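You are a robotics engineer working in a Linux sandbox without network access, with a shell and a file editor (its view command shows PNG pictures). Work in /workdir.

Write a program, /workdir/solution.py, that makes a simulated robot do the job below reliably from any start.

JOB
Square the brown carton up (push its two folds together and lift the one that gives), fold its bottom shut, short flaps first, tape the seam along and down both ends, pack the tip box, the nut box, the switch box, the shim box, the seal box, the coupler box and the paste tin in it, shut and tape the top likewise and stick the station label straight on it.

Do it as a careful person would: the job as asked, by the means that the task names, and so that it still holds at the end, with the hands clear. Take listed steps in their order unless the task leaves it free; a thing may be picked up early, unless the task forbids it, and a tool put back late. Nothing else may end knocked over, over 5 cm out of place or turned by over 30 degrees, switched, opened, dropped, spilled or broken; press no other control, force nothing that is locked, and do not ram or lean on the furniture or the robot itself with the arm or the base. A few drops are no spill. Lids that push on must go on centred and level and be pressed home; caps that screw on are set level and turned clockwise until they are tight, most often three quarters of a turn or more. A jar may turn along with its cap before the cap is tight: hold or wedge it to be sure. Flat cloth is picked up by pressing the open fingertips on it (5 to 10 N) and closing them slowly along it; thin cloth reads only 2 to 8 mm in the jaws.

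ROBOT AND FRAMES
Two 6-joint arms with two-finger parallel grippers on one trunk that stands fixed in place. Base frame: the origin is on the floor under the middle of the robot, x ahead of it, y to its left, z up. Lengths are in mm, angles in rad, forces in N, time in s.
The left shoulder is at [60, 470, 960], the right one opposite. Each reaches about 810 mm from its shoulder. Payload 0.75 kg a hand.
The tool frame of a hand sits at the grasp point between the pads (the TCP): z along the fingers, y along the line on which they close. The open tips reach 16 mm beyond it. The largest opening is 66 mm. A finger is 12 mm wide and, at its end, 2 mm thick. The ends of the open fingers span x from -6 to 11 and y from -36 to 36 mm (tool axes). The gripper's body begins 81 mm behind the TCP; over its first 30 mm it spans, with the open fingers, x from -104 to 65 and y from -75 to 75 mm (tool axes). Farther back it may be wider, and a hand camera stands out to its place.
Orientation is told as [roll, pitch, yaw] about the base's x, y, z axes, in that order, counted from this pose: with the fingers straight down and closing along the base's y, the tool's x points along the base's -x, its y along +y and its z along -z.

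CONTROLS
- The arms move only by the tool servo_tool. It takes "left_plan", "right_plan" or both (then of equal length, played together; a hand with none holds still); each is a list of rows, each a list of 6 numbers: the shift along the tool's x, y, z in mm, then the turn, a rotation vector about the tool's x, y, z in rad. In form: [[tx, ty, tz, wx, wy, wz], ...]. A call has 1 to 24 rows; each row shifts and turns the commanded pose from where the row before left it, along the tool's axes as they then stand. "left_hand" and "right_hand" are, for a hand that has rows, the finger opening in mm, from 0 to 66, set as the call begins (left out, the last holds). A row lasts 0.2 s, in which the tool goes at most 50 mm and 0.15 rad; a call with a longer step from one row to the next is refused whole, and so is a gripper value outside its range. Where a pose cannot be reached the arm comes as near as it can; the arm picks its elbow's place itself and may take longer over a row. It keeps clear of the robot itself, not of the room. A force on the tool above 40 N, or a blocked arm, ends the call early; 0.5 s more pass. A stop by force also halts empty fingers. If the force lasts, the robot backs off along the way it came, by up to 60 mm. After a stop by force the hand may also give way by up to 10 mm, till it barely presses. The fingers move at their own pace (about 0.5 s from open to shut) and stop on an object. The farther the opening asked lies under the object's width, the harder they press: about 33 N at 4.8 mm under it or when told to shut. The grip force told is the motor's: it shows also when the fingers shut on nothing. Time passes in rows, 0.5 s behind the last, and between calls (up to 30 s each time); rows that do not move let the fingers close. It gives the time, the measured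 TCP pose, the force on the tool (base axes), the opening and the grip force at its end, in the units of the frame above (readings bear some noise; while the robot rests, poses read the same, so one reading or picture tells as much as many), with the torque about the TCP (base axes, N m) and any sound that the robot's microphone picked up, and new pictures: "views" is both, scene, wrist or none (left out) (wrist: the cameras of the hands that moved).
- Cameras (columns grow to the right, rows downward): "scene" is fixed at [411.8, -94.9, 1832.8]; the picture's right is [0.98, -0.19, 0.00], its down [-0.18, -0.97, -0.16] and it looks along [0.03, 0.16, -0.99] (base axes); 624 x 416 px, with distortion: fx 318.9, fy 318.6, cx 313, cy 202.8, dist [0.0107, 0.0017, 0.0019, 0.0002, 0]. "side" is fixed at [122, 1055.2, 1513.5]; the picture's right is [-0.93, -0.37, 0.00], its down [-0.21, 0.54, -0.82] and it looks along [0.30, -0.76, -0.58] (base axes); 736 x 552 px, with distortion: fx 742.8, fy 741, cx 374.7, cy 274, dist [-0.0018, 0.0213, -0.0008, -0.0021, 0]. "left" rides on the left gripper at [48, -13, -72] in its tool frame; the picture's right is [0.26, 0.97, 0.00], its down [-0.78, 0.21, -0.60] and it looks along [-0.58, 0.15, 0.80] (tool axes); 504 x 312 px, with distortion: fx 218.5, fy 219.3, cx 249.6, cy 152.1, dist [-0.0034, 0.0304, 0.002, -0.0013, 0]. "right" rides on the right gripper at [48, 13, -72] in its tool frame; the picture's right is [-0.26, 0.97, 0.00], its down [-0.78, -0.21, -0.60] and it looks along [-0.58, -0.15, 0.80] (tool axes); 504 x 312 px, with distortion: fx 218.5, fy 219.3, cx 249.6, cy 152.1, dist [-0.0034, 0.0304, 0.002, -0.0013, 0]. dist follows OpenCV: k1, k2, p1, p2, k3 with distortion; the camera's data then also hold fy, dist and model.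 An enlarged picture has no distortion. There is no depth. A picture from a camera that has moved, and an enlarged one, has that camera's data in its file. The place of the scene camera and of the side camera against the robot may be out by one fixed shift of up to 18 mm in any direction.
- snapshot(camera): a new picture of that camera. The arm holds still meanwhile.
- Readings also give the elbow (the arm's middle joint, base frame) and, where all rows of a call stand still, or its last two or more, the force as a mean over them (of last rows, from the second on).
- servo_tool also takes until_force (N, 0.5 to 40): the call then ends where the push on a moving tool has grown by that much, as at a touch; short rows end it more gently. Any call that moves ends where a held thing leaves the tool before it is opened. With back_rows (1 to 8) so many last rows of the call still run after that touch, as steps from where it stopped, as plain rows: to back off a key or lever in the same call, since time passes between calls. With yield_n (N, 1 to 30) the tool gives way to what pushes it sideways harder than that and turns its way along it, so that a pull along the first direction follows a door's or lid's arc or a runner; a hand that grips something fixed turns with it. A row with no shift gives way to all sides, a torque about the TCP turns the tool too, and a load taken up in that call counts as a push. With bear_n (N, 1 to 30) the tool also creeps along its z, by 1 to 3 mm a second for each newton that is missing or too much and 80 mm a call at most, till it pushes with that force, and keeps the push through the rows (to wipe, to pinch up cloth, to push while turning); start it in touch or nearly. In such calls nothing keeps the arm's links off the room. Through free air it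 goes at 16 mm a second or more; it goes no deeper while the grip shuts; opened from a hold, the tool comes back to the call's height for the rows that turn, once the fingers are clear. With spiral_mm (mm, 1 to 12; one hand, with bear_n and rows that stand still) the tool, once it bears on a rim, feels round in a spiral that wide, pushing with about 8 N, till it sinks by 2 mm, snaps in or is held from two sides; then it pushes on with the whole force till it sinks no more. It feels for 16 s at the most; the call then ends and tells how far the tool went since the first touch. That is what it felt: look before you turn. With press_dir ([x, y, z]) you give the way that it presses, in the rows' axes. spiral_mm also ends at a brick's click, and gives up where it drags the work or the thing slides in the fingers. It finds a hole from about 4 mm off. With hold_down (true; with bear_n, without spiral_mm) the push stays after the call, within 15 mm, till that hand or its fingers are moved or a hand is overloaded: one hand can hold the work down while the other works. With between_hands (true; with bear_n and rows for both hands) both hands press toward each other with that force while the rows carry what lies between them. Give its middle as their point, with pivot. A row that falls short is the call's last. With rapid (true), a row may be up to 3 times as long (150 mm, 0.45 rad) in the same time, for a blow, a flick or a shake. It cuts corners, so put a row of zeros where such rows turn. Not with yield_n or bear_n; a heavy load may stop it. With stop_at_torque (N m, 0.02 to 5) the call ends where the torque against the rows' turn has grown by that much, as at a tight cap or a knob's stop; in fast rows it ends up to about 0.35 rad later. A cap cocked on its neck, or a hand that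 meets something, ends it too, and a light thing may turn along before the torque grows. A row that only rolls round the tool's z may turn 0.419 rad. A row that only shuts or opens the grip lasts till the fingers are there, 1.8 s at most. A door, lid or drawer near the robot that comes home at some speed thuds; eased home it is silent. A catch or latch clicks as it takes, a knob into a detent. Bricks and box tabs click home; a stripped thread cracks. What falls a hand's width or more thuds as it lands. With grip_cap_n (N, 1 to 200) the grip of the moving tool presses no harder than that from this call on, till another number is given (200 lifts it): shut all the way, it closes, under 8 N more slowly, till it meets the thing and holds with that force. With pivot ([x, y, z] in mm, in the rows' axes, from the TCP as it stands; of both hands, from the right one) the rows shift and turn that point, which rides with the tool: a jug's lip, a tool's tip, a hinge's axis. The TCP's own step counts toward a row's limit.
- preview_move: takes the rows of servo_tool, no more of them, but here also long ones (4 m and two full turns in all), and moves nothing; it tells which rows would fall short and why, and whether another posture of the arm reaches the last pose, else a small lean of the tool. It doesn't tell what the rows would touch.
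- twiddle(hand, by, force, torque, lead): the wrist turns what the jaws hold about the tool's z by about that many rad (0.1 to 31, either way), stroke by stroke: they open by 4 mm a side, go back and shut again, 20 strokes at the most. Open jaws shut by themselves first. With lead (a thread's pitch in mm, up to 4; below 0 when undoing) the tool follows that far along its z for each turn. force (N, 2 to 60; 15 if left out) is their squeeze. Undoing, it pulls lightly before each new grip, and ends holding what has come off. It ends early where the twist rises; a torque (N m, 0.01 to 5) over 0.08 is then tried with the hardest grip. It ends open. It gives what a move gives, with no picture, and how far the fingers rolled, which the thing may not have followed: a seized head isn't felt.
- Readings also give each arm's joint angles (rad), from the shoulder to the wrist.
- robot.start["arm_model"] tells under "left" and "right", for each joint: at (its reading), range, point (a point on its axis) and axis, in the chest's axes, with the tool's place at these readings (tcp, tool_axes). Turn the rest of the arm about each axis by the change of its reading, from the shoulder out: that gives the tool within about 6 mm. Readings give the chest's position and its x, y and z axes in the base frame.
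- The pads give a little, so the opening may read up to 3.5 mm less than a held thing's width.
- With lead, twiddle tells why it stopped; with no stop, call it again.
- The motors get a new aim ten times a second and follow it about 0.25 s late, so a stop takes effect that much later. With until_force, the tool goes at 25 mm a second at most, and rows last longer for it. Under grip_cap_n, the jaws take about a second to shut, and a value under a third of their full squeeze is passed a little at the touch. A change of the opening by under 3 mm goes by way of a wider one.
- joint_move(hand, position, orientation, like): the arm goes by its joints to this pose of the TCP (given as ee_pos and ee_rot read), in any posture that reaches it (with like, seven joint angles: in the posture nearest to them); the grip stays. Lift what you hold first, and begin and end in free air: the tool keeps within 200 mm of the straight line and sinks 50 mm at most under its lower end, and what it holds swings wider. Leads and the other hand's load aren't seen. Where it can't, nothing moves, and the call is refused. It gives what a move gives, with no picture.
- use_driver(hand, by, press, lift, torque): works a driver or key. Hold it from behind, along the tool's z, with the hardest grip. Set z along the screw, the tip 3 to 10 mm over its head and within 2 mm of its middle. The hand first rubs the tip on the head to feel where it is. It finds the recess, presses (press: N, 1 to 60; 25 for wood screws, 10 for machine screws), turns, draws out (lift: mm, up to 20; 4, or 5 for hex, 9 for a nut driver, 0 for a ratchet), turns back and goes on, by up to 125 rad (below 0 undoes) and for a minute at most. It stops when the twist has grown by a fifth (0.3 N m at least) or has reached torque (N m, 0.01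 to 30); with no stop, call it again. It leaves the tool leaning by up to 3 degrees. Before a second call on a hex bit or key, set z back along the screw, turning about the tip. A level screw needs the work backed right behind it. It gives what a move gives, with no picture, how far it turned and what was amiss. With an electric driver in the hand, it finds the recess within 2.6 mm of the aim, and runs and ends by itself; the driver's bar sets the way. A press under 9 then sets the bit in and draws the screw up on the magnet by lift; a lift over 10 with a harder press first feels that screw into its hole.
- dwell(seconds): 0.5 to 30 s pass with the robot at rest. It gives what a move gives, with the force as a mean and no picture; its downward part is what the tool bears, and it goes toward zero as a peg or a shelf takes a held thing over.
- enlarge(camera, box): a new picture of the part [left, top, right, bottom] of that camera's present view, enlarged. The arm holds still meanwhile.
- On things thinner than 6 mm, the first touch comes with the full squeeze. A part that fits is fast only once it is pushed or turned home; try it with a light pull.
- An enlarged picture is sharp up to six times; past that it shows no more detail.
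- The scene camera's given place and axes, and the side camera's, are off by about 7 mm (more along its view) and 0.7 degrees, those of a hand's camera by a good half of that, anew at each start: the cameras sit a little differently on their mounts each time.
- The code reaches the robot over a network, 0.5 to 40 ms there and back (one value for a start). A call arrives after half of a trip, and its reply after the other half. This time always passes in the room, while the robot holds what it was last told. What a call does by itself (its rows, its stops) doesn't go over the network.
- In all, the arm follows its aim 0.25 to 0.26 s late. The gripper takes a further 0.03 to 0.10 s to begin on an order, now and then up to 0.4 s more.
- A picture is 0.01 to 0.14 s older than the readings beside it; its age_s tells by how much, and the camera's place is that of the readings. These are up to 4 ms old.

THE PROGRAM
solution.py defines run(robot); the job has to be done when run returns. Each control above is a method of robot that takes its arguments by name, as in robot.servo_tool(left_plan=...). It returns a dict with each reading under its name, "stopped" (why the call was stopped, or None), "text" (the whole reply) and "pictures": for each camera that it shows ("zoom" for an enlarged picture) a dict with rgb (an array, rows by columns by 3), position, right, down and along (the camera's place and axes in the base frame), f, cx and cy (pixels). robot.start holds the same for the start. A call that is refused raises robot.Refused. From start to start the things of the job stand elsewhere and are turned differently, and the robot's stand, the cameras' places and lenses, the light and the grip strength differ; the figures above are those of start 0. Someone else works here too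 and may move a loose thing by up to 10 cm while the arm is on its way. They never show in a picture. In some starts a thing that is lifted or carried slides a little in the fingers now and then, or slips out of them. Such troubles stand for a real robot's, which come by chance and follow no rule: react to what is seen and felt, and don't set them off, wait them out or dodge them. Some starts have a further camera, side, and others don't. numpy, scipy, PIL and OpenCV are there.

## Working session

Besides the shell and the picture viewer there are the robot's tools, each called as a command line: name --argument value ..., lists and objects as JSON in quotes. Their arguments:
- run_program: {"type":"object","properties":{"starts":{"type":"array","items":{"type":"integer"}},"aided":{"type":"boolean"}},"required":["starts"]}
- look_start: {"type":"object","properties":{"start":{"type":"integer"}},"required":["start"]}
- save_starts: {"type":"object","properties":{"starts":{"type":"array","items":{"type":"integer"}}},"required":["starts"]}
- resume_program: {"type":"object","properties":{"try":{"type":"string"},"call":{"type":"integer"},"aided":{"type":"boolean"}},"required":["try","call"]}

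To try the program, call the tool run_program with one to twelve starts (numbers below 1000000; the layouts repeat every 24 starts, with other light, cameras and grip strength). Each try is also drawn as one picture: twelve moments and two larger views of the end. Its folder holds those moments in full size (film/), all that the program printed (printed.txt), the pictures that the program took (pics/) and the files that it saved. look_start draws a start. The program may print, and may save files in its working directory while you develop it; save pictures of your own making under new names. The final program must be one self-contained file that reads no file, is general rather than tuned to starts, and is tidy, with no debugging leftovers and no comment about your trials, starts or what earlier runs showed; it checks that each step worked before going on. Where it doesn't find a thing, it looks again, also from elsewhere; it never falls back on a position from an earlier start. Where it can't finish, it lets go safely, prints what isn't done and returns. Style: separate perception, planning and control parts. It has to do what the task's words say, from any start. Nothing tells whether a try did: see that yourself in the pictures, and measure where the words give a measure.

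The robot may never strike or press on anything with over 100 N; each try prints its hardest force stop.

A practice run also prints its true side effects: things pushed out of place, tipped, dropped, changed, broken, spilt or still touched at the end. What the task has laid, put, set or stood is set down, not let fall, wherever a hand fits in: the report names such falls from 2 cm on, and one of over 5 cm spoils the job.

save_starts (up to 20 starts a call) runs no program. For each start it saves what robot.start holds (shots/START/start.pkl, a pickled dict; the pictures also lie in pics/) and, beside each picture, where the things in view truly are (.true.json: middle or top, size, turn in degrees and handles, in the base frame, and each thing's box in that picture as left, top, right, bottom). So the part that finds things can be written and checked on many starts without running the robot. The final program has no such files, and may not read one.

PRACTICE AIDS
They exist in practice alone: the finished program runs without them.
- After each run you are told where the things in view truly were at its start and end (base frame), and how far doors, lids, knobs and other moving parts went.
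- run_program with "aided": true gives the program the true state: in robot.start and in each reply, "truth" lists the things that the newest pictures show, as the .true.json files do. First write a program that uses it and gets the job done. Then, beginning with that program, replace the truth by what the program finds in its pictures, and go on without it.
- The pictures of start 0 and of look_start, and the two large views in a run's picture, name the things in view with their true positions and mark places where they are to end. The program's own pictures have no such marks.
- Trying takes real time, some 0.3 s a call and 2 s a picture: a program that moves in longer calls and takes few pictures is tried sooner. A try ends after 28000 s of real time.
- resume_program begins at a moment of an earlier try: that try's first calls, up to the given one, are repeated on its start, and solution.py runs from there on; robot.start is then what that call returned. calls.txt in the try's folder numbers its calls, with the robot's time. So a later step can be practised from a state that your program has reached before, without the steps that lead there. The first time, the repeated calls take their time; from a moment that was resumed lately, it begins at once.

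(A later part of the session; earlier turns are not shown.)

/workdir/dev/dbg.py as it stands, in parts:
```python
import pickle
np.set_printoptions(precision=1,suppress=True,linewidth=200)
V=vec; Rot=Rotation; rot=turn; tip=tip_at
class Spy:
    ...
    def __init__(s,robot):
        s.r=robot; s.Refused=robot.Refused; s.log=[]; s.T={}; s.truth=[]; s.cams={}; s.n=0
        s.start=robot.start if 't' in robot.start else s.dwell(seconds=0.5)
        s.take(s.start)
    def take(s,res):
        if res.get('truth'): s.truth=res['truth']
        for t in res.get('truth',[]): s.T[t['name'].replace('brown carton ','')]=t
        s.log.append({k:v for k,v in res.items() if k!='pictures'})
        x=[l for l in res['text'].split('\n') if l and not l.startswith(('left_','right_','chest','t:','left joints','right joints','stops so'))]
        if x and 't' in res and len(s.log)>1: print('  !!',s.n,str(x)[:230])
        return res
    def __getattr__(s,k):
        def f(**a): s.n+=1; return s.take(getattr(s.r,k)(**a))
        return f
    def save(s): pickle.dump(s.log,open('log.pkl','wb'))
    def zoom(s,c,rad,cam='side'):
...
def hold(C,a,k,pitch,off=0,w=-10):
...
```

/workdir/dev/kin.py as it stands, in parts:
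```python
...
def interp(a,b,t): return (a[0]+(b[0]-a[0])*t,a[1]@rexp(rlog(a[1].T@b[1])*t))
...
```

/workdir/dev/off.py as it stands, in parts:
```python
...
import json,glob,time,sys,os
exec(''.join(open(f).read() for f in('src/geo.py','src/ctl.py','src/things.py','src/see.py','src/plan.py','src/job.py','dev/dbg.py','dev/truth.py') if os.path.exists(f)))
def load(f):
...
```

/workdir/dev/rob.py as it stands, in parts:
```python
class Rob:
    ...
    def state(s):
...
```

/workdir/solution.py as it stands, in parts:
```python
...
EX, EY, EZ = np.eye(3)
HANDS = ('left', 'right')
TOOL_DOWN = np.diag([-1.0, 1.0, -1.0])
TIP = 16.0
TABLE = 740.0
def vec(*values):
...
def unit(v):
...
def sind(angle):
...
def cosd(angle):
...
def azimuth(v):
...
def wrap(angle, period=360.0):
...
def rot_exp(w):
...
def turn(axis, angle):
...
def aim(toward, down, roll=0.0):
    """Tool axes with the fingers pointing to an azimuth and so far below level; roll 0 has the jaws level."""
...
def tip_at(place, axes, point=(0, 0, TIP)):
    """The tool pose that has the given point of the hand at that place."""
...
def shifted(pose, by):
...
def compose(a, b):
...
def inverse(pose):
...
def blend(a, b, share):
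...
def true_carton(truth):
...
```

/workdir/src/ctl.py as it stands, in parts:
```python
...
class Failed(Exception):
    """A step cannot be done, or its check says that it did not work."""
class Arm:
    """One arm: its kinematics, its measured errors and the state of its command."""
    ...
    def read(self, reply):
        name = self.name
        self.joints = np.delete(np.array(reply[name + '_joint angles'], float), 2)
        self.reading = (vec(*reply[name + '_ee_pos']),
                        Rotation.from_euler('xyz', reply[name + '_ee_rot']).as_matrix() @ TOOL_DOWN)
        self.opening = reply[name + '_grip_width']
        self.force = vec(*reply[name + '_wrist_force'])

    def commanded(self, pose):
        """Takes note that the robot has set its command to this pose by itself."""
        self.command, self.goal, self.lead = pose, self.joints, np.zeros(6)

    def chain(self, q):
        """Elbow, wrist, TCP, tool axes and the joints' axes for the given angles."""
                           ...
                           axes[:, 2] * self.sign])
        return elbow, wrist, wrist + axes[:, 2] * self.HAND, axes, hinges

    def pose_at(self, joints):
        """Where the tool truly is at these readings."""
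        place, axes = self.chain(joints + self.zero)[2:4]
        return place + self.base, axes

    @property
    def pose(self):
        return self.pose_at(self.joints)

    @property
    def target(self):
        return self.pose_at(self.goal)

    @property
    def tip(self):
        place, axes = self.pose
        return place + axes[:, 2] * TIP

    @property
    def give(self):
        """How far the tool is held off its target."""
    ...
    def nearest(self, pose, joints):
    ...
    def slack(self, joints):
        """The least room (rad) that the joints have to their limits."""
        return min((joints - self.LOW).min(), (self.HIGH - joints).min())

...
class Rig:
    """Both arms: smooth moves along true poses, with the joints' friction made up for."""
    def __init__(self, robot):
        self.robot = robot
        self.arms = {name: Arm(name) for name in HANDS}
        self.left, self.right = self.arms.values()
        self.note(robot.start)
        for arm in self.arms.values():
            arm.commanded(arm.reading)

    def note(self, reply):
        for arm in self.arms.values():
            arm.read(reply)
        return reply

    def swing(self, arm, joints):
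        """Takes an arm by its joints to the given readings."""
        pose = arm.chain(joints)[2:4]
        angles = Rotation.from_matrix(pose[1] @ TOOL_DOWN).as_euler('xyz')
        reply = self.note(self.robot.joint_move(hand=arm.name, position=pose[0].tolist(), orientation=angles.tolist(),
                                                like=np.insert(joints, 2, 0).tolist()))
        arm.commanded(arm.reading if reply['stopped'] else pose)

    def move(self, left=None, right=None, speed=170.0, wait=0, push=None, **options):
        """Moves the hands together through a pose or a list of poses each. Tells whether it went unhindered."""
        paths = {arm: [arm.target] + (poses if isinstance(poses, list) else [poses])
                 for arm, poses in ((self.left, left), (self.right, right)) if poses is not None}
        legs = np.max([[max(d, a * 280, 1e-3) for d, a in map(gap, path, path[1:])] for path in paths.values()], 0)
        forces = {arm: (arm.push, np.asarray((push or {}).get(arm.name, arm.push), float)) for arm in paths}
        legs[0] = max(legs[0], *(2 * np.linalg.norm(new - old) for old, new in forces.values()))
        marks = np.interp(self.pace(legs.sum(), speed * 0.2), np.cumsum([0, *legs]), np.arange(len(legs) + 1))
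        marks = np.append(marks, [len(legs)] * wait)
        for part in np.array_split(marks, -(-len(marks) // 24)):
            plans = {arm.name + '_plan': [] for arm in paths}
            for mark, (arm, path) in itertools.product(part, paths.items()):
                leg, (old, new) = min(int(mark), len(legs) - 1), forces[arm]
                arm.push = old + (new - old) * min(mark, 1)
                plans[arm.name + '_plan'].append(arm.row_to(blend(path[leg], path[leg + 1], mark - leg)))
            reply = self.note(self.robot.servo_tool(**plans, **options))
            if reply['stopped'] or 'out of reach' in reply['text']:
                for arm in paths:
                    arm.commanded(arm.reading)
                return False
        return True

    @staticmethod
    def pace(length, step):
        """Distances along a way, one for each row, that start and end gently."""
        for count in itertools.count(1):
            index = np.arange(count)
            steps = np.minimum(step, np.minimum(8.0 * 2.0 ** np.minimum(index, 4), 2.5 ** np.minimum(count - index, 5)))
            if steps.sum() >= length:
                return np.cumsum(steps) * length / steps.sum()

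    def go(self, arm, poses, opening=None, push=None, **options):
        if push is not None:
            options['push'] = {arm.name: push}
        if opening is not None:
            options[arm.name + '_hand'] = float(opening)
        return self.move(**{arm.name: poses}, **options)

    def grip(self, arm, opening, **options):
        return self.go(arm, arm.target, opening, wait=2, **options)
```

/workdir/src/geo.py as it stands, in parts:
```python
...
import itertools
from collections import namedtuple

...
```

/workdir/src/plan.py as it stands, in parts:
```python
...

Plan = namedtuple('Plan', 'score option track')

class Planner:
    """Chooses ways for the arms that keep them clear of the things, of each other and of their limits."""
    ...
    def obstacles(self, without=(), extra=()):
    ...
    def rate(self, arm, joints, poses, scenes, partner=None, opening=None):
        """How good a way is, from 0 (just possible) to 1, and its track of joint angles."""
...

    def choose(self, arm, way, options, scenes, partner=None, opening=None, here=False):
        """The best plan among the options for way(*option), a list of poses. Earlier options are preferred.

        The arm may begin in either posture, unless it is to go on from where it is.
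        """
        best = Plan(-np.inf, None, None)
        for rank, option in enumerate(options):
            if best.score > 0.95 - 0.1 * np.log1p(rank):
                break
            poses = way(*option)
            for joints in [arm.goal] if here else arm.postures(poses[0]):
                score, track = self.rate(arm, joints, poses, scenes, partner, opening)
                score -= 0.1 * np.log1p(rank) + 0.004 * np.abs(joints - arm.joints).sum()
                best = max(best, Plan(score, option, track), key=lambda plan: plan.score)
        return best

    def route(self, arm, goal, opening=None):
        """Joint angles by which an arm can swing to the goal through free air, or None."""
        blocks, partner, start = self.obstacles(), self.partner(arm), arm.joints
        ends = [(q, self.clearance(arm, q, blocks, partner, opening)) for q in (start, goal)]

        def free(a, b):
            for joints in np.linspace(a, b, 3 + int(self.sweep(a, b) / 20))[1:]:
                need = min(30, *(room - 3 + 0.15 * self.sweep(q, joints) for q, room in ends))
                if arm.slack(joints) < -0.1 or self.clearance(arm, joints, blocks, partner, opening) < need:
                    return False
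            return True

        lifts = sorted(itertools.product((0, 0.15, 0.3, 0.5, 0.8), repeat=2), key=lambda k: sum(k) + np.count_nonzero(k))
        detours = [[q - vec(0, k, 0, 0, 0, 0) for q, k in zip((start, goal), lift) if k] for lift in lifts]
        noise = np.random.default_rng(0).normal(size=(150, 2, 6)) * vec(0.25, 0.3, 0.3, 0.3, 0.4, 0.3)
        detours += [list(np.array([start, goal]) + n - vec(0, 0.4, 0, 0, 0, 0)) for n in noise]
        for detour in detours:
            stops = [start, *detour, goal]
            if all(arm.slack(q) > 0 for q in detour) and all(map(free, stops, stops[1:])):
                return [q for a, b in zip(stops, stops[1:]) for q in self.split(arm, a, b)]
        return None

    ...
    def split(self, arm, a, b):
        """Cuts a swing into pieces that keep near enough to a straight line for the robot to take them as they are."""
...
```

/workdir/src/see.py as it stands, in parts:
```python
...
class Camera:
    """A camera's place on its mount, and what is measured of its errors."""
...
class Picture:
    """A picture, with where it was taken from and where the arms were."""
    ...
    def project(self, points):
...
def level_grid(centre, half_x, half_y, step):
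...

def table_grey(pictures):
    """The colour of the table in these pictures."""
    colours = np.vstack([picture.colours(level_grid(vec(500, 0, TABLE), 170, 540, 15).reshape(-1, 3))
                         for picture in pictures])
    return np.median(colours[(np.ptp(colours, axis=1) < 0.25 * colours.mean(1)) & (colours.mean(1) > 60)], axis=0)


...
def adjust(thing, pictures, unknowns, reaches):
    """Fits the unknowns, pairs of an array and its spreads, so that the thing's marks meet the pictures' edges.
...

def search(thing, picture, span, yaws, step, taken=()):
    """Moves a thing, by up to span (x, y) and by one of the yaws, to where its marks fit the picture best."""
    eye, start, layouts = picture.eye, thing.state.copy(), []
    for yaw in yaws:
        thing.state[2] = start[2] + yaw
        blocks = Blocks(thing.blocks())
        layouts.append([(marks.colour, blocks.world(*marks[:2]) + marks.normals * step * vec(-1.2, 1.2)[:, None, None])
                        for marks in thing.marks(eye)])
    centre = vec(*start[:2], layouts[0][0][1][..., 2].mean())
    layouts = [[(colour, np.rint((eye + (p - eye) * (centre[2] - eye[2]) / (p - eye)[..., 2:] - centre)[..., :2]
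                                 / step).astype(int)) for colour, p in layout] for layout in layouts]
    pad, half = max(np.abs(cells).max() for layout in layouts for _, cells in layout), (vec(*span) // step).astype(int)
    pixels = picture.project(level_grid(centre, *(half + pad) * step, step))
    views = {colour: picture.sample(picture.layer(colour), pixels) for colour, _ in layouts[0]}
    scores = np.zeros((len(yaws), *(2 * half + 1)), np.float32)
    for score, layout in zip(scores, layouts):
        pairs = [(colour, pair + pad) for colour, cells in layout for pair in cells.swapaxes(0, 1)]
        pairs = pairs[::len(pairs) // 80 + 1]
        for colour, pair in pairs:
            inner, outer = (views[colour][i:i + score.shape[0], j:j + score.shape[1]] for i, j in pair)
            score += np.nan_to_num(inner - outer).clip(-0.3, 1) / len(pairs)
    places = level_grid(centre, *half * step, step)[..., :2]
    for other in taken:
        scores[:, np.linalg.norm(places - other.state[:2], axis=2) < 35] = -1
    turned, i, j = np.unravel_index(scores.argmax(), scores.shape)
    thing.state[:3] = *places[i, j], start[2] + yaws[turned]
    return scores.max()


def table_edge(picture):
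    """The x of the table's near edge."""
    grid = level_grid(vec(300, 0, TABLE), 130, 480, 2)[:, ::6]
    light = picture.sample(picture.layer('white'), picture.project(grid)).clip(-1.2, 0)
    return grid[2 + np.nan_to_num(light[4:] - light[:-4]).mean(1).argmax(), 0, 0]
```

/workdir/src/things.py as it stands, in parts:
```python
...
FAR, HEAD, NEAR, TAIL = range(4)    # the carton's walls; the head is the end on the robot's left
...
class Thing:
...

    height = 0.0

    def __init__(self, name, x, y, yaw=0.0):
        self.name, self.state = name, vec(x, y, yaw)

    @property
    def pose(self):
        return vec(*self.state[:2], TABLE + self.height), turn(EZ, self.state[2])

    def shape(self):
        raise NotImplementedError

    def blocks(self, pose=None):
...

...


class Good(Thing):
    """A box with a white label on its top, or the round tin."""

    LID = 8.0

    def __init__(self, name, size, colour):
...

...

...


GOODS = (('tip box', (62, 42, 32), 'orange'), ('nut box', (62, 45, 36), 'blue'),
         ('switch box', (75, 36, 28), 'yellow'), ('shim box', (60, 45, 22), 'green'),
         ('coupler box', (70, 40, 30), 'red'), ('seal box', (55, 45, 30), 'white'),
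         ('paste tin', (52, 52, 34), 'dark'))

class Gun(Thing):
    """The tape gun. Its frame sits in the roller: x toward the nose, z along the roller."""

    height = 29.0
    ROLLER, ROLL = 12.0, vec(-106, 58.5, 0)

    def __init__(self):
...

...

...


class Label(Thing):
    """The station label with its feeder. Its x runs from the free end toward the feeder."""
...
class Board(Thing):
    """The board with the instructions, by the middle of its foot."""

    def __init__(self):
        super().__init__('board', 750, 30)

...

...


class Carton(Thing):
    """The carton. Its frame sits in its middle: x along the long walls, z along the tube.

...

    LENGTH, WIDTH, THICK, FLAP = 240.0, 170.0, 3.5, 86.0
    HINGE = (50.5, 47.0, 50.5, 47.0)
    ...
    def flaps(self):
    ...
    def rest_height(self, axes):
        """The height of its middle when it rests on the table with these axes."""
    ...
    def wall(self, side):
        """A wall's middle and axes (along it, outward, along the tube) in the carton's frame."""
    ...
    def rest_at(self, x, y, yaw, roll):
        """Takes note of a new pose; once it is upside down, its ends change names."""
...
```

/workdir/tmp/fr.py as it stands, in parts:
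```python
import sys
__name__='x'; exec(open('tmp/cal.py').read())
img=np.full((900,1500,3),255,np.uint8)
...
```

```bash
cd /workdir && python3 - <<'E'
s=open('src/ctl.py').read()
a=s.index("    def note(self, reply):"); b=s.index("    def move(self")
s=s[:a]+'''    def note(self, reply):
        for arm in self.arms.values():
            arm.read(reply)
        self.heard += str(reply.get('heard') or '')
        return reply

    def check(self, reply):
        """Raises Failed where a move ended early; the robot then holds the arms where they are."""
        if reply['stopped'] or 'out of reach' in reply['text']:
            for arm in self.arms.values():
                arm.commanded(arm.reading)
            raise Failed(f"a move ended early ({reply['stopped'] or 'out of reach'})")

    def swing(self, arm, joints):
        """Takes an arm by its joints to the given readings."""
        pose = arm.chain(joints)[2:4]
        angles = Rotation.from_matrix(pose[1] @ TOOL_DOWN).as_euler('xyz')
        try:
            reply = self.robot.joint_move(hand=arm.name, position=pose[0].tolist(), orientation=angles.tolist(),
                                          like=np.insert(joints, 2, 0).tolist())
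        except self.robot.Refused as refusal:
            raise Failed(f'the {arm.name} arm cannot swing there ({refusal})') from refusal
        self.note(reply)
        arm.commanded(pose)
        self.check(reply)

'''+s[b:]
s=s.replace('''a list of poses each. Tells whether it went unhindered."""''','''a list of poses each.

        push names the force that a hand is to exert from the end of the first leg on.
        """''')
a=s.index("            reply = self.note(self.robot.servo_tool"); b=s.index("    @staticmethod\n    def pace")
s=s[:a]+"            self.check(self.note(self.robot.servo_tool(**plans, **options)))\n\n"+s[b:]
s=s.replace("        self.note(robot.start)\n","        self.heard = ''\n        self.note(robot.start)\n")
s=s.replace("return self.move(**{arm","self.move(**{arm").replace("return self.go(arm, arm.target","self.go(arm, arm.target")
s=s.replace("self.command, self.goal, self.lead = pose, self.joints, np.zeros(6)","self.command, self.goal, self.lead, self.push = pose, self.joints, np.zeros(6), np.zeros(3)")
s=s.replace('''        return min((joints - self.LOW)''','''        return min((joints - self.LOW)''')
open('src/ctl.py','w').write(s)

s=open('src/things.py').read()
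s=s.replace('''    height = 0.0

''','''    height = 0.0
    VIEW, GRID = 200, 3     # the radius of a picture of it, and the grid on which it is sought
    YAWS = np.arange(-45, 46, 3)
    SPREADS = (5, 5, 5)     # how far a fit may have to change its state

''')
s=s.replace("    LID = 8.0\n","    VIEW, GRID, YAWS = 160, 2, np.arange(-90, 90, 7.5)\n    LID = 8.0\n")
s=s.replace("    height = 29.0\n","    height = 29.0\n    VIEW, GRID = 250, 4\n")
s=s.replace('''by the middle of its foot."""
''','''by the middle of its foot."""

    VIEW, GRID = 330, 4
''')
s=s.replace("    LENGTH, WIDTH, THICK, FLAP =","    VIEW, GRID = 270, 5\n    LENGTH, WIDTH, THICK, FLAP =")
s=s.replace('''    def shape(self):
        raise''','''    @property
    def middle(self):
        return np.mean([block[0] for block in self.blocks()], 0)

    def shape(self):
        raise''')
s=s.replace("    SPREADS = (5, 5, 5)     # how far a fit may have to change its state\n","")
open('src/things.py','w').write(s)

s=open('src/see.py').read()
s=s.replace("def search(thing, picture, span, yaws, step, taken=()):","def search(thing, picture, span, taken=()):").replace("by up to span (x, y) and by one of the yaws, to where its marks fit the picture best","by up to span along x and y, and turns it to where its marks fit the picture best")
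s=s.replace("    eye, start, layouts = picture.eye, thing.state.copy(), []\n","    eye, start, yaws, step, layouts = picture.eye, thing.state.copy(), thing.YAWS, thing.GRID, []\n")
s=s.replace("(vec(*span) // step).astype(int)","span // step").replace("*(half + pad) * step, step)","(half + pad) * step, (half + pad) * step, step)").replace("*(2 * half + 1)), np","2 * half + 1, 2 * half + 1), np").replace("level_grid(centre, *half * step, step)[..., :2]","level_grid(centre, half * step, half * step, step)[..., :2]\n    scores -= 0.05 * (np.linalg.norm(places - start[:2], axis=2) / span + np.abs(yaws)[:, None, None] / yaws.max())")
s=s.replace("    return scores.max()\n","")
s+='''class Eyes:
    """Takes pictures and finds the things in them."""

    def __init__(self, rig):
        self.rig = rig
        self.cameras = {name: Camera(name, rig.robot.start['pictures'][name], rig.arms.get(name))
                        for name in ('scene', *HANDS)}

    def picture(self, name, centre=None, radius=None):
        """A new picture: enlarged round a place, where that is given and in view."""
        camera, robot = self.cameras[name], self.rig.robot
        if centre is not None:
            whole = Picture(camera, camera.data)
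            size = whole.focal * radius / max((centre - whole.eye) @ camera.pose()[1][:, 2], 1)
            box = (whole.project(centre) + [-size, size]).clip(0, whole.rgb.shape[1::-1]).astype(int)
            if np.ptp(box, axis=0).min() > 30:
                data = robot.enlarge(camera=name, box=box.ravel().tolist())['pictures']['zoom']
                return Picture(camera, data, self.rig.arms.values())
        return Picture(camera, robot.snapshot(camera=name)['pictures'][name], self.rig.arms.values())

    def locate(self, thing, cameras=('scene',), span=110, spreads=(), taken=()):
        """Looks for a thing round where it is thought to be, and updates its state if it is seen.

        spreads tells how uncertain its state is beyond x, y and yaw.
        """
        before = thing.state.copy()
        pictures = [self.picture(name, thing.middle, thing.VIEW + span - 110) for name in cameras]
        search(thing, pictures[0], span, taken)
        if np.linalg.norm(thing.state[:2] - before[:2]) > 50:
            pictures[0] = self.picture(cameras[0], thing.middle, thing.VIEW)
        reaches = (20, 12, 6, 4, 3) if isinstance(thing, Carton) else (5, 4, 3)
        share, count = adjust(thing, pictures, [(thing.state, (6, 6, 4, *spreads))], reaches)
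        if share > 0.6 and count >= 15:
            return True
        thing.state[:] = before
        return False

    def calibrate(self, carton, pictures):
        """Measures the errors of the arms and the cameras from many pictures of the flat carton."""
        unknowns = [(carton.state, (20, 20, 3)), (self.cameras['scene'].error, (6, 6, 10, 0.01, 0.01, 0.01))]
        for name, arm in self.rig.arms.items():
            camera = self.cameras[name]
            camera.grey = table_grey([picture for picture in pictures if picture.camera is camera])
            unknowns += [(arm.zero, np.radians([1.5, 0.8, 0.8, 3, 1.5, 3])), (arm.base, (3, 3, 3)),
                         (camera.error, (3, 3, 7, 0.007, 0.007, 0.007))]
        return adjust(carton, pictures, unknowns, (40, 30, 20, 12, 6, 3, 3))[0] > 0.7


'''
open('src/see.py','w').write(s)

s=open('src/plan.py').read()
a=s.index("    def choose("); b=s.index("    def route(")
s=s[:a]+'''    def choose(self, arm, grasp, stages, options, scenes, partner=None, opening=None, here=False):
        """The best plan for going through the poses grasp(*stage, **option).

        options lists each parameter's values, the preferred ones first. The arm may
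        begin in either posture, unless it is to go on from where it is.
        """
        best = Plan(-np.inf, None, None)
        for ranks in sorted(itertools.product(*(range(len(values)) for values in options.values())), key=sum):
            cost = 0.04 * sum(ranks)
            if best.score > 0.96 - cost:
                break
            way = functools.partial(grasp, **{key: options[key][rank] for key, rank in zip(options, ranks)})
            poses = [way(*stage) for stage in stages]
            for joints in [arm.goal] if here else arm.postures(poses[0]):
                score, track = self.rate(arm, joints, poses, scenes, partner, opening)
                score -= cost + 0.004 * np.abs(joints - arm.joints).sum()
                best = max(best, Plan(score, way, track), key=lambda plan: plan.score)
        return best

'''+s[b:]
s=s.replace("'score option track'","'score way track'")
s+='''def raised(arm, height):
    """The arm's target lifted to that height, and drawn in as far as its reach needs."""
    place, axes = arm.target
    wrist = vec(*place[:2], height) - axes[:, 2] * arm.HAND - arm.shoulder
    share = min(1, np.sqrt(560 ** 2 - wrist[2] ** 2) / np.hypot(*wrist[:2]))
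    return vec(*(place[:2] + wrist[:2] * (share - 1)), height), axes


def drawn_back(pose, distance):
    return shifted(pose, -pose[1][:, 2] * distance)


def viewpoints(arm, place):
    """Postures, as unlike as can be, from which an arm's camera sees a place."""
    for toward, down, roll, wrist in ((0, 30, 135, 0), (120, 30, 135, 0), (90, 30, -135, 0), (60, 30, 135, 1),
                                      (90, 30, 90, 1), (60, 50, 0, 1), (120, 30, 135, 1), (0, 50, 0, 1)):
        postures = arm.postures(tip_at(place, aim(toward * arm.sign, down, roll * arm.sign), (-70, -12 * arm.sign, 250)))
        if postures and arm.slack(postures[wrist]) > 0:
            yield postures[wrist]


# The ways in which a hand meets a thing. Each gives a tool pose; the planner chooses the keyword parameters.

def stop_fold(carton, inward, up, lean, *, along, roll, upright, shift):
    """Shut fingers standing on the table at the flat carton's left fold. With no lean given, they are coming down."""
    place, axes = carton.pose
    inward, lean = (inward - 1, upright) if lean is None else (inward + shift, lean)
    spot = vec(*place[:2], TABLE + up) + axes @ vec(216 - inward, 0, along)
    return tip_at(spot, aim(carton.state[2], 90 + lean, roll))


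def fork_fold(carton, skew, inward, up=0.0, *, along, steep):
    """Open jaws with the lower tip at the carton's right fold, as that rises to the given angle."""
    place, axes = carton.pose
    spot = vec(*place[:2], TABLE + carton.THICK) + axes @ vec(inward - 35 - carton.WIDTH * cosd(skew),
                                                             up + carton.WIDTH * sind(skew), along)
    return tip_at(spot, aim(carton.state[2], np.interp(skew, (0, 15, 45, 90), (steep, steep - 3, 55, 45)), 90),
                  (0, -31, TIP))


def hold_wall(carton, side, pose, share, off=0.0, up=0.0, *, spin, first, last):
    """Open fingertips on the middle of a short wall. The hand's slant goes from first to last on the way."""
    middle, axes = carton.wall(side)
    slant = first + (last - first) * share
    hand = axes @ turn(EX, 90) @ turn(EZ, spin) @ turn(EY, slant)
    spot = middle + axes[:, 1] * (carton.THICK / 2 + off + 5.5 * sind(abs(slant)))
    return shifted(compose(pose, tip_at(spot, hand)), EZ * up)


'''
open('src/plan.py','w').write(s)
E
cat > src/job.py <<'E'
# ---------------------------------------------------------------------------
# The job
# ---------------------------------------------------------------------------

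PARKED = vec(-0.3, -0.5, 2.0, 0, 1.2, 0)
NO_PUSH = np.zeros(3)


class Job:
    """The steps of the job, and what they know of the things."""

    def __init__(self, robot):
        self.rig = Rig(robot)
        self.left, self.right = self.rig.left, self.rig.right
        self.eyes = Eyes(self.rig)
        self.planner = Planner(self.rig.arms.values())
        self.carton, self.gun, self.label = Carton(), Gun(), Label()
        self.goods = [Good(*entry) for entry in GOODS]
        self.edge = None

    def steps(self):
        return [('finding the things', self.survey),
                ('squaring the carton up', self.square),
                ('standing it on its top', self.stand),
                ]

    # Moving about and looking

    def travel(self, arm, joints, opening=None):
        if opening is not None and abs(arm.opening - opening) > 4:
            self.rig.grip(arm, opening)
        route = self.planner.route(arm, joints)
        if route is None:
            raise Failed(f'the {arm.name} arm has no free way')
        for stop in route:
            self.rig.swing(arm, stop)

    def park(self, *arms):
        for arm in arms:
            if np.abs(arm.joints - PARKED).max() > 0.1:
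                self.travel(arm, PARKED)

    def plan(self, arm, grasp, stages, options, scenes=None, **how):
        plan = self.planner.choose(arm, grasp, stages, options, scenes or self.planner.obstacles(), **how)
        if plan.score < -0.6:
            raise Failed(f'the {arm.name} hand has no room to work')
        return plan

    def approach(self, arm, opening, grasp, stages, options, scenes=None, **how):
        """Plans a grasp, takes the arm to its first stage and gives the chosen way."""
        plan = self.plan(arm, grasp, stages, options, scenes, opening=opening, **how)
        self.travel(arm, plan.track[0], opening)
        return plan.way

    def around(self, carton=None, pose=None):
        """The obstacles with the carton in another state or pose, or without it."""
        return self.planner.obstacles([self.carton], carton.blocks(pose) if carton else ())

    def find(self, thing, span=110, **how):
        """Finds a thing with the scene camera or, with the arms out of the way, from several sides."""
        how['taken'] = [good for good in self.goods if thing in self.goods and good is not thing
                        and good in self.planner.things]
        if self.eyes.locate(thing, span=span, **how):
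            return
        self.park(self.left, self.right)
        if self.eyes.locate(thing, span=span + 120, **how):
            return
        arm = self.left if thing.state[1] > 0 else self.right
        for joints in viewpoints(arm, thing.middle + EZ * 50):
            if self.planner.route(arm, joints):
                self.travel(arm, joints)
                if self.eyes.locate(thing, (arm.name,), span + 60, **how):
                    return
        raise Failed(f'the {thing.name} is not to be seen')

    def look(self, *cameras, flaps=(3, 3, 3, 3)):
        """Measures the open carton without moving the arms. Tells whether it was seen."""
        return self.eyes.locate(self.carton, ('scene', *cameras), spreads=(4, 0.5, 1, *flaps))

    # The steps

    def survey(self):
        self.rig.move(raised(self.left, 1100), raised(self.right, 1100))
        self.park(self.left, self.right)
        overview = self.eyes.picture('scene', vec(450, 0, TABLE), 560)
        overview.camera.grey = table_grey([overview])
        things = [self.carton, self.gun, self.label, *self.goods]
        self.planner.things = []
        for thing in things:
            self.find(thing, 130 if thing is self.carton else 220)
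            self.planner.things.append(thing)
        board = Board()
        if self.eyes.locate(board, span=160):
            self.planner.things.append(board)
        pictures = [self.eyes.picture('scene', self.carton.middle, self.carton.VIEW)]
        believed = overview.camera.pose()
        for arm in (self.left, self.right):
            for joints in viewpoints(arm, self.carton.middle):
                self.travel(arm, joints)
                pictures.append(self.eyes.picture(arm.name))
            self.park(arm)
        if not self.eyes.calibrate(self.carton, pictures):
            raise Failed('the cameras do not agree on the carton')
        correction = compose(overview.camera.pose(), inverse(believed))
        for thing in self.planner.things[1:]:
            thing.state[:2] = compose(correction, thing.pose)[0][:2]
        for thing in things[1:]:
            self.find(thing)
        self.edge = table_edge(overview)

    def square(self):
        """Pushes the folds together, lifts the right one and bends the carton well past square, so that it stays."""
        rig, left, right, carton = self.rig, self.left, self.right, self.carton
        rise = ((40, 0, 25), (50, 8, 25), (60, 16, 26), (70, 24, 28), (82, 30, 30))     # angle, slide, lean
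        stop = self.approach(left, 0, functools.partial(stop_fold, carton),
                             [(0, 80, None), (0, 1, None), (0, 1, 25), (30, 1, 30)],
                             dict(along=(0, 18, -18, 36, -36), roll=(0,), upright=(25, 12, 0), shift=(0, 10, 20)),
                             self.around())
        slid = stop.keywords['shift']
        fork = self.approach(right, 62, functools.partial(fork_fold, carton),
                             [(0, -10, 110), (0, -10 - slid, 5), (15, -slid)] + [(a, -25) for a in range(45, 136, 30)],
                             dict(along=(-18, -36, 0, 18), steep=(75, 79)), self.around())
        self.find(carton)
        rig.move([stop(0, 80, None), stop(0, 20, None)], [fork(0, -10 - slid, 110), fork(0, -10 - slid, 70)])
        rig.move([stop(0, 4, None), stop(0, 4, 25), stop(0, 1, 25)],
                 [fork(0, -10 - slid, up) for up in (40, 15, -7)], speed=60)
        up = 1.5 + right.give[2]
        rig.go(right, fork(0, -10 - slid, up), speed=40)
        up -= right.give[2]
        rig.go(right, [fork(0, -8 - slid, up), fork(0, 2 - slid, up)], speed=40)
        line = unit((stop(0, 0, 25)[0] - fork(0, 0)[0]) * (1, 1, 0))
        rig.move(left.target, right.target, speed=40, push=dict(left=-18 * line, right=18 * line))
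        rig.go(right, fork(10, 3 - slid), speed=50)
        rig.move([left.target] * 2, [fork(20, 3 - slid), fork(30, 3 - slid)], speed=60,
                 push=dict(left=-9 * line, right=9 * line))
        rig.move([stop(slide, 3, lean) for _, slide, lean in rise], [fork(a, 3 - slid - slide) for a, slide, _ in rise],
                 speed=60, push=dict(left=-5 * line, right=5 * line - 2 * EZ))
        rig.go(right, right.target, push=3.5 * line - 8 * EZ)
        rig.go(left, [stop(15, 18, 30), stop(-10, 70, 30), stop(-110, 160, 25)], push=NO_PUSH)
        rig.go(right, [fork(a, -27 - slid) for a in range(93, 136, 7)], push=line - 5 * EZ, speed=70)
        rig.go(right, [fork(a, -27 - slid) for a in range(135, 89, -9)], push=-5 * EZ, speed=70)
        rig.go(right, [right.target, drawn_back(right.target, 80)], push=NO_PUSH, speed=60)
        carton.state[:2] += line[:2] * (42 - slid)
        carton.state[carton.SKEW] = 84
        if not self.look('left') or carton.state[carton.SKEW] < 70:
            raise Failed('the carton did not stay open')

    def carry(self, x, y, yaw, roll):
        """Takes the carton between both hands, rolls it about its length and sets it down anew."""
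        rig, carton = self.rig, self.carton
        if not self.look():
            self.find(carton, spreads=(4,))

        def poses():
            start, (old_yaw, old_roll) = carton.pose, carton.state[[2, carton.ROLL]]
            axes = turn(EZ, yaw) @ turn(EX, old_roll + roll)
            end = vec(x, y, carton.rest_height(axes)), axes
            way = []
            for share in np.linspace(0, 1, 7):
                axes = turn(EZ, old_yaw + (yaw - old_yaw) * share) @ turn(EX, old_roll + roll * share)
                way.append((vec(*blend(start, end, share)[0][:2], carton.rest_height(axes) + 20), axes))
            return [(start, 0), *zip(way, np.linspace(0, 1, 7)), (end, 1)]

        stages = poses()
        stages = [(*stages[0], 30, 30), *stages, (*stages[-1], 30, 30)]
        scenes = [self.around(carton, stage[0]) for stage in stages]
        slants = (0, 12, -12, 24, -24, 34, -34)
        holds = [self.approach(arm, 50, functools.partial(hold_wall, carton, side), stages,
                               dict(spin=(0, 180, 90, -90), first=slants, last=slants), scenes)
                 for arm, side in ((self.left, HEAD), (self.right, TAIL))]
        self.look()
        stages = poses()

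        def move(*stage, force=0.0, **how):
            inward = -stage[0][1][:, 0] * force
            rig.move(*(hold(*stage) for hold in holds), push=dict(left=inward, right=-inward), **how)

        move(*stages[0], 10)
        move(*stages[0], speed=50)
        for stage in stages:
            move(*stage, force=5.0)
        move(*stages[-1], speed=50)
        move(*stages[-1], 12, speed=60)
        move(*stages[-1], 30, 30)
        carton.rest_at(x, y, yaw, round((carton.state[carton.ROLL] + roll) / 90) * 90)
        if not self.look():
            raise Failed('the carton does not stand as it was set down')

    def bench(self):
        """The place and yaw at which both arms can work on the carton's flaps."""
        x = max(410, self.edge + 115)
        return x, 380 - x, 145

    def stand(self):
        self.carry(*self.bench(), 90)


def run(robot):
    job = Job(robot)
    for name, step in job.steps():
        step()
E
cat > dev/main.py <<'E'
# ---- dev harness
import io,base64,zlib,time,traceback
class _P(pickle.Pickler):
    def persistent_id(s,o):
        if isinstance(o,Spy): return 'spy'
        if isinstance(o,(type,type(unit))) and globals().get(o.__name__) is o and not o.__module__.startswith(('scipy','numpy','collections')): return o.__name__
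        if isinstance(o,np.ndarray) and o.size>100000: return o.shape
def dump(job):
    b=io.BytesIO(); _P(b).dump(job); return b.getvalue()
def undump(b,spy):
    u=pickle.Unpickler(io.BytesIO(b)); u.persistent_load=lambda k: spy if k=='spy' else np.zeros(k) if isinstance(k,tuple) else globals()[k]; return u.load()
def true_state(thing,truth,T):
    if isinstance(thing,Carton):
        k=true_carton(truth)
        if not k: return None
        c,R,a,ang,_=k; names='flbr'; e='t'
        if R[:,2]@thing.pose[1][:,2]<0: R=R*V(1,-1,-1); a=180-a; names='blfr'; e='b'
        return V(*c[:2],thing.state[2]+wrap(azimuth(R[:,0])-thing.state[2]),a,np.degrees(np.arctan2(R[2,1],R[2,2])),thing.state[5]+c[2]-thing.pose[0][2],*[ang.get(n+e,np.nan) for n in names])
    t=T.get(thing.name) or T.get('red '+thing.name)
    if not t: return None
    if isinstance(thing,Gun): return V(*(V(*t['centre'])-turn(EZ,t['yaw'])@V(-142.2,50.3,0))[:2],t['yaw'])
    return V(*t['centre'][:2],thing.state[2]+wrap(t['yaw']-thing.state[2],90)*(thing.name!='paste tin'))
def run(robot):
    spy=Spy(robot); DRY='DRY' in globals(); out=open('dev.txt','w'); t00=time.time()
    def log(*a):
        print(f'[{spy.n+BASE[0]} {spy.t:.0f}s]',*a,file=out,flush=True)
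        if DRY: print(*a)
    globals()['log']=spy.say=log; BASE=[0]; first=0
    _adj=adjust; last={}
    def adj(*a): last['q']=_adj(*a); last['a']=a; return last['q']
    globals()['adjust']=adj; _loc=Eyes.locate
    def loc(s,thing,*a,**k):
        if DRY: return robot.locate(thing)
        before=copy.deepcopy(thing); ok=_loc(s,thing,*a,**k); tr=true_state(thing,spy.truth,spy.T); L=last['a']
        log('see',thing.name,ok,'%.2f %d'%last['q'],thing.state,'ERR',None if tr is None else thing.state-tr)
        open(f'see{spy.n+BASE[0]:03d}.pkl','wb').write(dump((before,a,k,tr,[(p.camera,p.joints,p.spheres,p.call) for p in L[1]]))); return ok
    Eyes.locate=loc; _pic=Eyes.picture
    def pic(s,*a): p=_pic(s,*a); p.call=spy.n; return p
    Eyes.picture=pic; _ch=Planner.choose
    def ch(s,arm,*a,**k):
        t=time.process_time(); p=_ch(s,arm,*a,**k); log('plan',arm.name,'%.2f'%p.score,p.way and (p.way.func.__name__,p.way.keywords,p.track[0]),'%.1fs'%(time.process_time()-t)); return p
    Planner.choose=ch; _go=Rig.move
    def mv(s,left=None,right=None,*a,**k):
        try: _go(s,left,right,*a,**k)
        finally:
            if not DRY: log('  mv',*[f'{A.name[0]} {A.tip.round()} give {A.give.round()} F {A.force.round()} g{A.opening:.0f}' for A,p in((s.left,left),(s.right,right)) if p is not None],'C',np.round(true_state(job.carton,spy.truth,spy.T) if true_carton(spy.truth) else 0))
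    Rig.move=mv
    if STATES:
        f=spy.snapshot(camera='scene')['pictures']['scene']['position']; key=min(STATES,key=lambda k:np.abs(V(*k)-f).sum())
        first,BASE[0],b=STATES[key]; job=undump(zlib.decompress(base64.b64decode(b)),spy); job.rig.note(spy.start)
    else: job=Job(spy)
    if DRY: robot.attach(job,globals())
    try:
        for i,(name,step) in list(enumerate(job.steps()))[first:LAST]:
            if 'experiment' in globals() and STATES: experiment(job,spy); break
            log('STEP',i,name); job.attempt(step) if hasattr(job,'attempt') and RETRY else step()
            if not DRY:
                spy.dwell(seconds=0.5); pickle.dump((tuple(map(float,job.eyes.cameras['scene'].mount[0])),i+1,spy.n+BASE[0],dump(job)),open(f'state{i+1}.pkl','wb'))
                if i==0: [log('cal',a.name,np.degrees(a.zero),a.base,job.eyes.cameras[a.name].error*V(1,1,1,57,57,57),job.edge) for a in (job.left,job.right)]
        print('OK t=%.0f real=%.0f'%(spy.t,time.time()-t00))
    except Exception as e:
        log(traceback.format_exc()); print('FAIL',i,name,repr(e)[:150],'line',[f'{f.name}:{f.lineno}' for f in traceback.extract_tb(e.__traceback__)][1:4],'call',spy.n+BASE[0])
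    if not DRY:
        for cam in ('side','scene'):
            try: spy.zoom(job.carton.pose[0],260,cam)
            except Exception: pass
        spy.save()
E
python3 - <<'E'
s=open('/workdir/dev/dbg.py').read()
s=s.replace("import pickle\n","import pickle\nfrom scipy.optimize import least_squares\n").replace("s.cams={}; s.n=0\n","s.cams={}; s.n=0; s.t=0; s.say=print\n").replace("print('  !!',s.n,str(x)[:230])","s.say('  !!',str(x)[:300])").replace("        if res.get('truth'): s.truth","        s.t=res.get('t',s.t)\n        if res.get('truth'): s.truth")
s=s.replace("    def __getattr__(s,k):\n","    def __getattr__(s,k):\n        if k.startswith('_'): raise AttributeError(k)\n")
open('/workdir/dev/dbg.py','w').write(s)
E
cat > mk <<'E'
#!/usr/bin/env python3
# mk [last=N] [retry] [eN.py] [runs/X:step ...] | mk final
import sys,pickle,base64,zlib
src=''.join(open(f'src/{f}.py').read() for f in('geo','ctl','things','see','plan','job'))
if 'final' not in sys.argv:
    S={};last=None;ex=''
    for a in sys.argv[1:]:
        if a.startswith('last='): last=int(a[5:])
        elif a.endswith('.py'): ex=open('dev/'+a).read()
        elif ':' in a:
            r,k=a.split(':'); key,i,n,b=pickle.load(open(f'{r}/state{k}.pkl','rb')); S[key]=(i,n,base64.b64encode(zlib.compress(b)).decode()); print(r,'call',n)
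    src+=''.join(open(f'dev/{f}.py').read() for f in('dbg','truth','main'))+ex+f'\nSTATES={S!r}\nLAST={last}\nRETRY={"retry" in sys.argv}\n'
open('solution.py','w').write(src)
E
cat > dry <<'E'
#!/usr/bin/env python3
# kinematic dry run of solution.py with perfect perception: dry start [v]
import sys,pickle,json,numpy as np,os,io,builtins
G={'DRY':True,'__name__':'sol'}; exec(compile(open('solution.py').read(),'solution.py','exec'),G); globals().update({k:G[k] for k in('Arm','Rotation','TOOL_DOWN','rot_exp')})
arg=sys.argv[1]; LAY=pickle.load(open('tmp/layouts.pkl','rb'))[min(int(arg),12)]
st=pickle.load(open(f'shots/{arg}/start.pkl','rb')); os.chdir('tmp')
class Fake:
    class Refused(Exception): pass
    def __init__(s):
        s.start=st; s.A={h:Arm(h) for h in('left','right')}; s.t=0; s.seen=set()
        for a in s.A.values(): a.read(st)
    def attach(s,job,G):
        s.job=job; G['Eyes'].calibrate=lambda *a:True; G['table_edge']=lambda p:LAY['edge']
        if os.path.exists('../dev/drypatch.py'): exec(open('../dev/drypatch.py').read(),G)
    def locate(s,t):
        if t.name not in s.seen: t.state[:3]=LAY[t.name][:3]; s.seen.add(t.name)
        return True
    def rep(s):
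        r=dict(st,text='',stopped=None,t=s.t,heard='rip snap')
        for h,a in s.A.items():
            p,R=a.chain(a.joints)[2:4]; r.update({h+'_joint angles':np.insert(a.joints,2,0),h+'_ee_pos':p,h+'_ee_rot':Rotation.from_matrix(R@TOOL_DOWN).as_euler('xyz'),h+'_grip_width':a.opening})
        return r
    def joint_move(s,hand,like,**k): q=np.delete(like,2); s.t+=1+np.abs(q-s.A[hand].joints).max(); s.A[hand].joints=q; return s.rep()
    def servo_tool(s,**k):
        for h,a in s.A.items():
            a.opening=k.get(h+'_hand',a.opening); p,R=a.chain(a.joints)[2:4]
            for row in k.get(h+'_plan',[]):
                p,R=p+R@row[:3],R@rot_exp(row[3:]); q=a.nearest((p,R),a.joints)
                if q is None or a.slack(q)<-0.06: raise Exception(f'limit {h} {p} {q}')
                if np.abs(q-a.joints).max()>0.6: print('FAST JOINT',h,p,q-a.joints)
                a.joints=q; n=len(k[h+'_plan'])
        s.t+=0.5+0.2*n; return s.rep()
    def dwell(s,**k): return s.rep()
    def snapshot(s,**k): return s.rep()
    def enlarge(s,**k): return dict(text='',pictures={'zoom':st['pictures'][k['camera']]})
f=Fake(); G['print']=lambda *a,**k:(None if 'file' in k else print(*a) if len(sys.argv)>2 or a[0][:2] in('OK','FA') else print(a[1][0]+a[2],end=' ') if a[0]=='plan' else None); print(arg,end=': '); G['run'](f)
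E
cat > tmp/t1.py <<'E'
exec(open('dev/off.py').read())
L={}
for i in range(12):
    R=f'runs/043_start{i}/'; T=pickle.load(open(R+'things.pkl','rb')); cam=Camera('scene',load(R+'pics/005_scene'))
    P={k:Picture(cam,load(R+f'pics/00{k}_zoom')) for k in (6,7,8,9)}; cam.grey=table_grey([P[6]]); c=Carton()
    k=true_carton(list(T.values())); c.state[:3]=*k[0][:2],azimuth(k[1][:,0])
    adjust(c,[P[8]],[(cam.error,[7,7,12,.012,.012,.012])],(30,15,6,3)); th=[c]
    for t,p,span in [(Good(*g),7,220) for g in GOODS]+[(Gun(),6,220),(Label(),9,220),(Board(),6,160)]:
        search(t,P[p],span,[x for x in th if isinstance(x,Good)]); q=adjust(t,[P[p]],[(t.state,(5,5,8))],(5,3)); th.append(t)
    L[i]={t.name:t.state for t in th}; L[i]['edge']=table_edge(P[6]); print(i,*[t.state[:3].round() for t in (c,*th[-3:])])
T={t['name']:t for t in json.load(open('shots/13/pics/000_scene.true.json'))['things']}; k=true_carton(list(T.values()))
L[12]={g[0]:V(*T[g[0]]['centre'][:2],T[g[0]]['yaw']) for g in GOODS}; t=T['station label']
L[12].update({'carton':V(*k[0][:2],azimuth(k[1][:,0])),'edge':232,'board':V(660,40,0),'station label':V(*t['centre'][:2],t['yaw']+90),'tape gun':V(*(V(431,-288,0)-turn(EZ,5)@V(-142.2,50.3,0))[:2],5)}); print(L[12])
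pickle.dump(L,open('tmp/layouts.pkl','wb'))
E
chmod +x mk dry; python3 tmp/t1.py; ./mk; time ./dry 13 v
```

```text
0 [424.  44.  95.] [ 748. -311.    8.] [ 634. -434.    4.] [858.  52.   3.]
1 [451.  15.  89.] [ 557. -358.   -9.] [ 332. -460.  -35.] [711. -76.  13.]
2 [398.  21. 103.] [ 597. -295.    7.] [ 495. -450.   13.] [672.  40.   1.]
3 [435.  33.  98.] [ 744. -308.    7.] [ 406. -457.  -11.] [770.  71.   4.]
4 [442.  13.  93.] [ 744. -349.   -5.] [ 420. -461.   14.] [822.  75.  -8.]
5 [384.  34. 111.] [ 608. -265.   19.] [ 329. -451.  -30.] [660.  75.  -0.]
6 [407.  40.  84.] [ 562. -312.    6.] [ 336. -469.  -24.] [667. -81.   8.]
7 [363.  29. 104.] [ 587. -345.    9.] [ 363. -487.  -16.] [647.  95.   2.]
8 [373.  17.  99.] [ 596. -372.   -4.] [ 516. -461.  -29.] [765.  32.  16.]
9 [402.  43.  94.] [ 591. -292.   12.] [ 398. -496.   14.] [796.  73.   6.]
10 [395.  34.  82.] [ 552. -346.    6.] [ 329. -471.  -32.] [728.  47. -16.]
11 [463.  39. 102.] [ 678. -262.   20.] [ 420. -458.  -13.] [782.  77. -17.]
{'tip box': array([298., 305., -87.]), 'nut box': array([298., 410., -94.]), 'switch box': array([378., 305., -92.]), 'shim box': array([378., 410., -85.]), 'coupler box': array([458., 410., -93.]), 'seal box': array([458., 305., -88.]), 'paste tin': array([538., 330., -90.]), 'carton': array([412.9,  20. ,  90. ]), 'edge': 232, 'board': array([660.,  40.,   0.]), 'station label': array([ 403., -445.,    0.]), 'tape gun': array([ 577. , -325.7,    5. ])}
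13: STEP 0 finding the things
STEP 1 squaring the carton up
plan left 0.86 ('stop_fold', {'along': 18, 'roll': 0, 'upright': 12, 'shift': 10}, array([0.5, 0.4, 1.8, 0.2, 0.8, 1.9])) 0.2s
plan right 0.95 ('fork_fold', {'along': -36, 'steep': 75}, array([0.7, 0.3, 1.8, 0.3, 0.9, 0.5])) 0.1s
STEP 2 standing it on its top
plan left 0.82 ('hold_wall', {'spin': 0, 'first': 12, 'last': 24}, array([ 0.2,  0.5,  2.1, -1.6, -1.2,  0.6])) 0.5s
plan right 0.37 ('hold_wall', {'spin': 180, 'first': 12, 'last': -34}, array([ 0.4,  0.7,  1.9,  1.9,  1.3, -2.7])) 1.7s
OK t=145 real=4
real	0m4.915s
user	0m5.050s
sys	0m0.044s
```

```bash
cd /workdir && cat > dryall <<'E'
#!/bin/bash
printf '%s\n' ${@:-0 1 2 3 4 5 6 7 8 9 10 11 13} | OMP_NUM_THREADS=1 OPENBLAS_NUM_THREADS=1 xargs -P2 -I{} sh -c './dry {} 2>&1 | cut -c1-600' | sort -n
E
chmod +x dryall; time ./dryall
```

```text
0: l0.84 r0.99 l0.83 r0.00 OK t=144 real=4
1: l0.90 r-0.18 l0.86 r0.37 OK t=144 real=4
2: l0.90 r-0.50 l0.85 r0.11 OK t=142 real=3
3: l0.82 r0.99 l0.83 r-0.03 OK t=147 real=4
4: l0.90 r0.99 l0.88 r-0.06 OK t=144 real=4
5: l0.57 r-0.26 l0.82 r0.10 OK t=144 real=4
6: l0.35 r0.99 l0.82 r0.37 OK t=145 real=5
7: l0.63 r0.99 l0.82 r0.37 OK t=141 real=4
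8: l0.94 r0.99 l0.82 r0.37 OK t=145 real=4
9: l0.66 r0.95 l0.82 r0.34 OK t=144 real=5
10: l0.78 r0.99 l0.82 r0.37 OK t=148 real=5
11: l0.94 r0.46 l0.83 r-0.10 OK t=142 real=4
13: l0.86 r0.95 l0.82 r0.37 OK t=145 real=5
real	0m32.811s
user	0m58.090s
sys	0m1.273s
```

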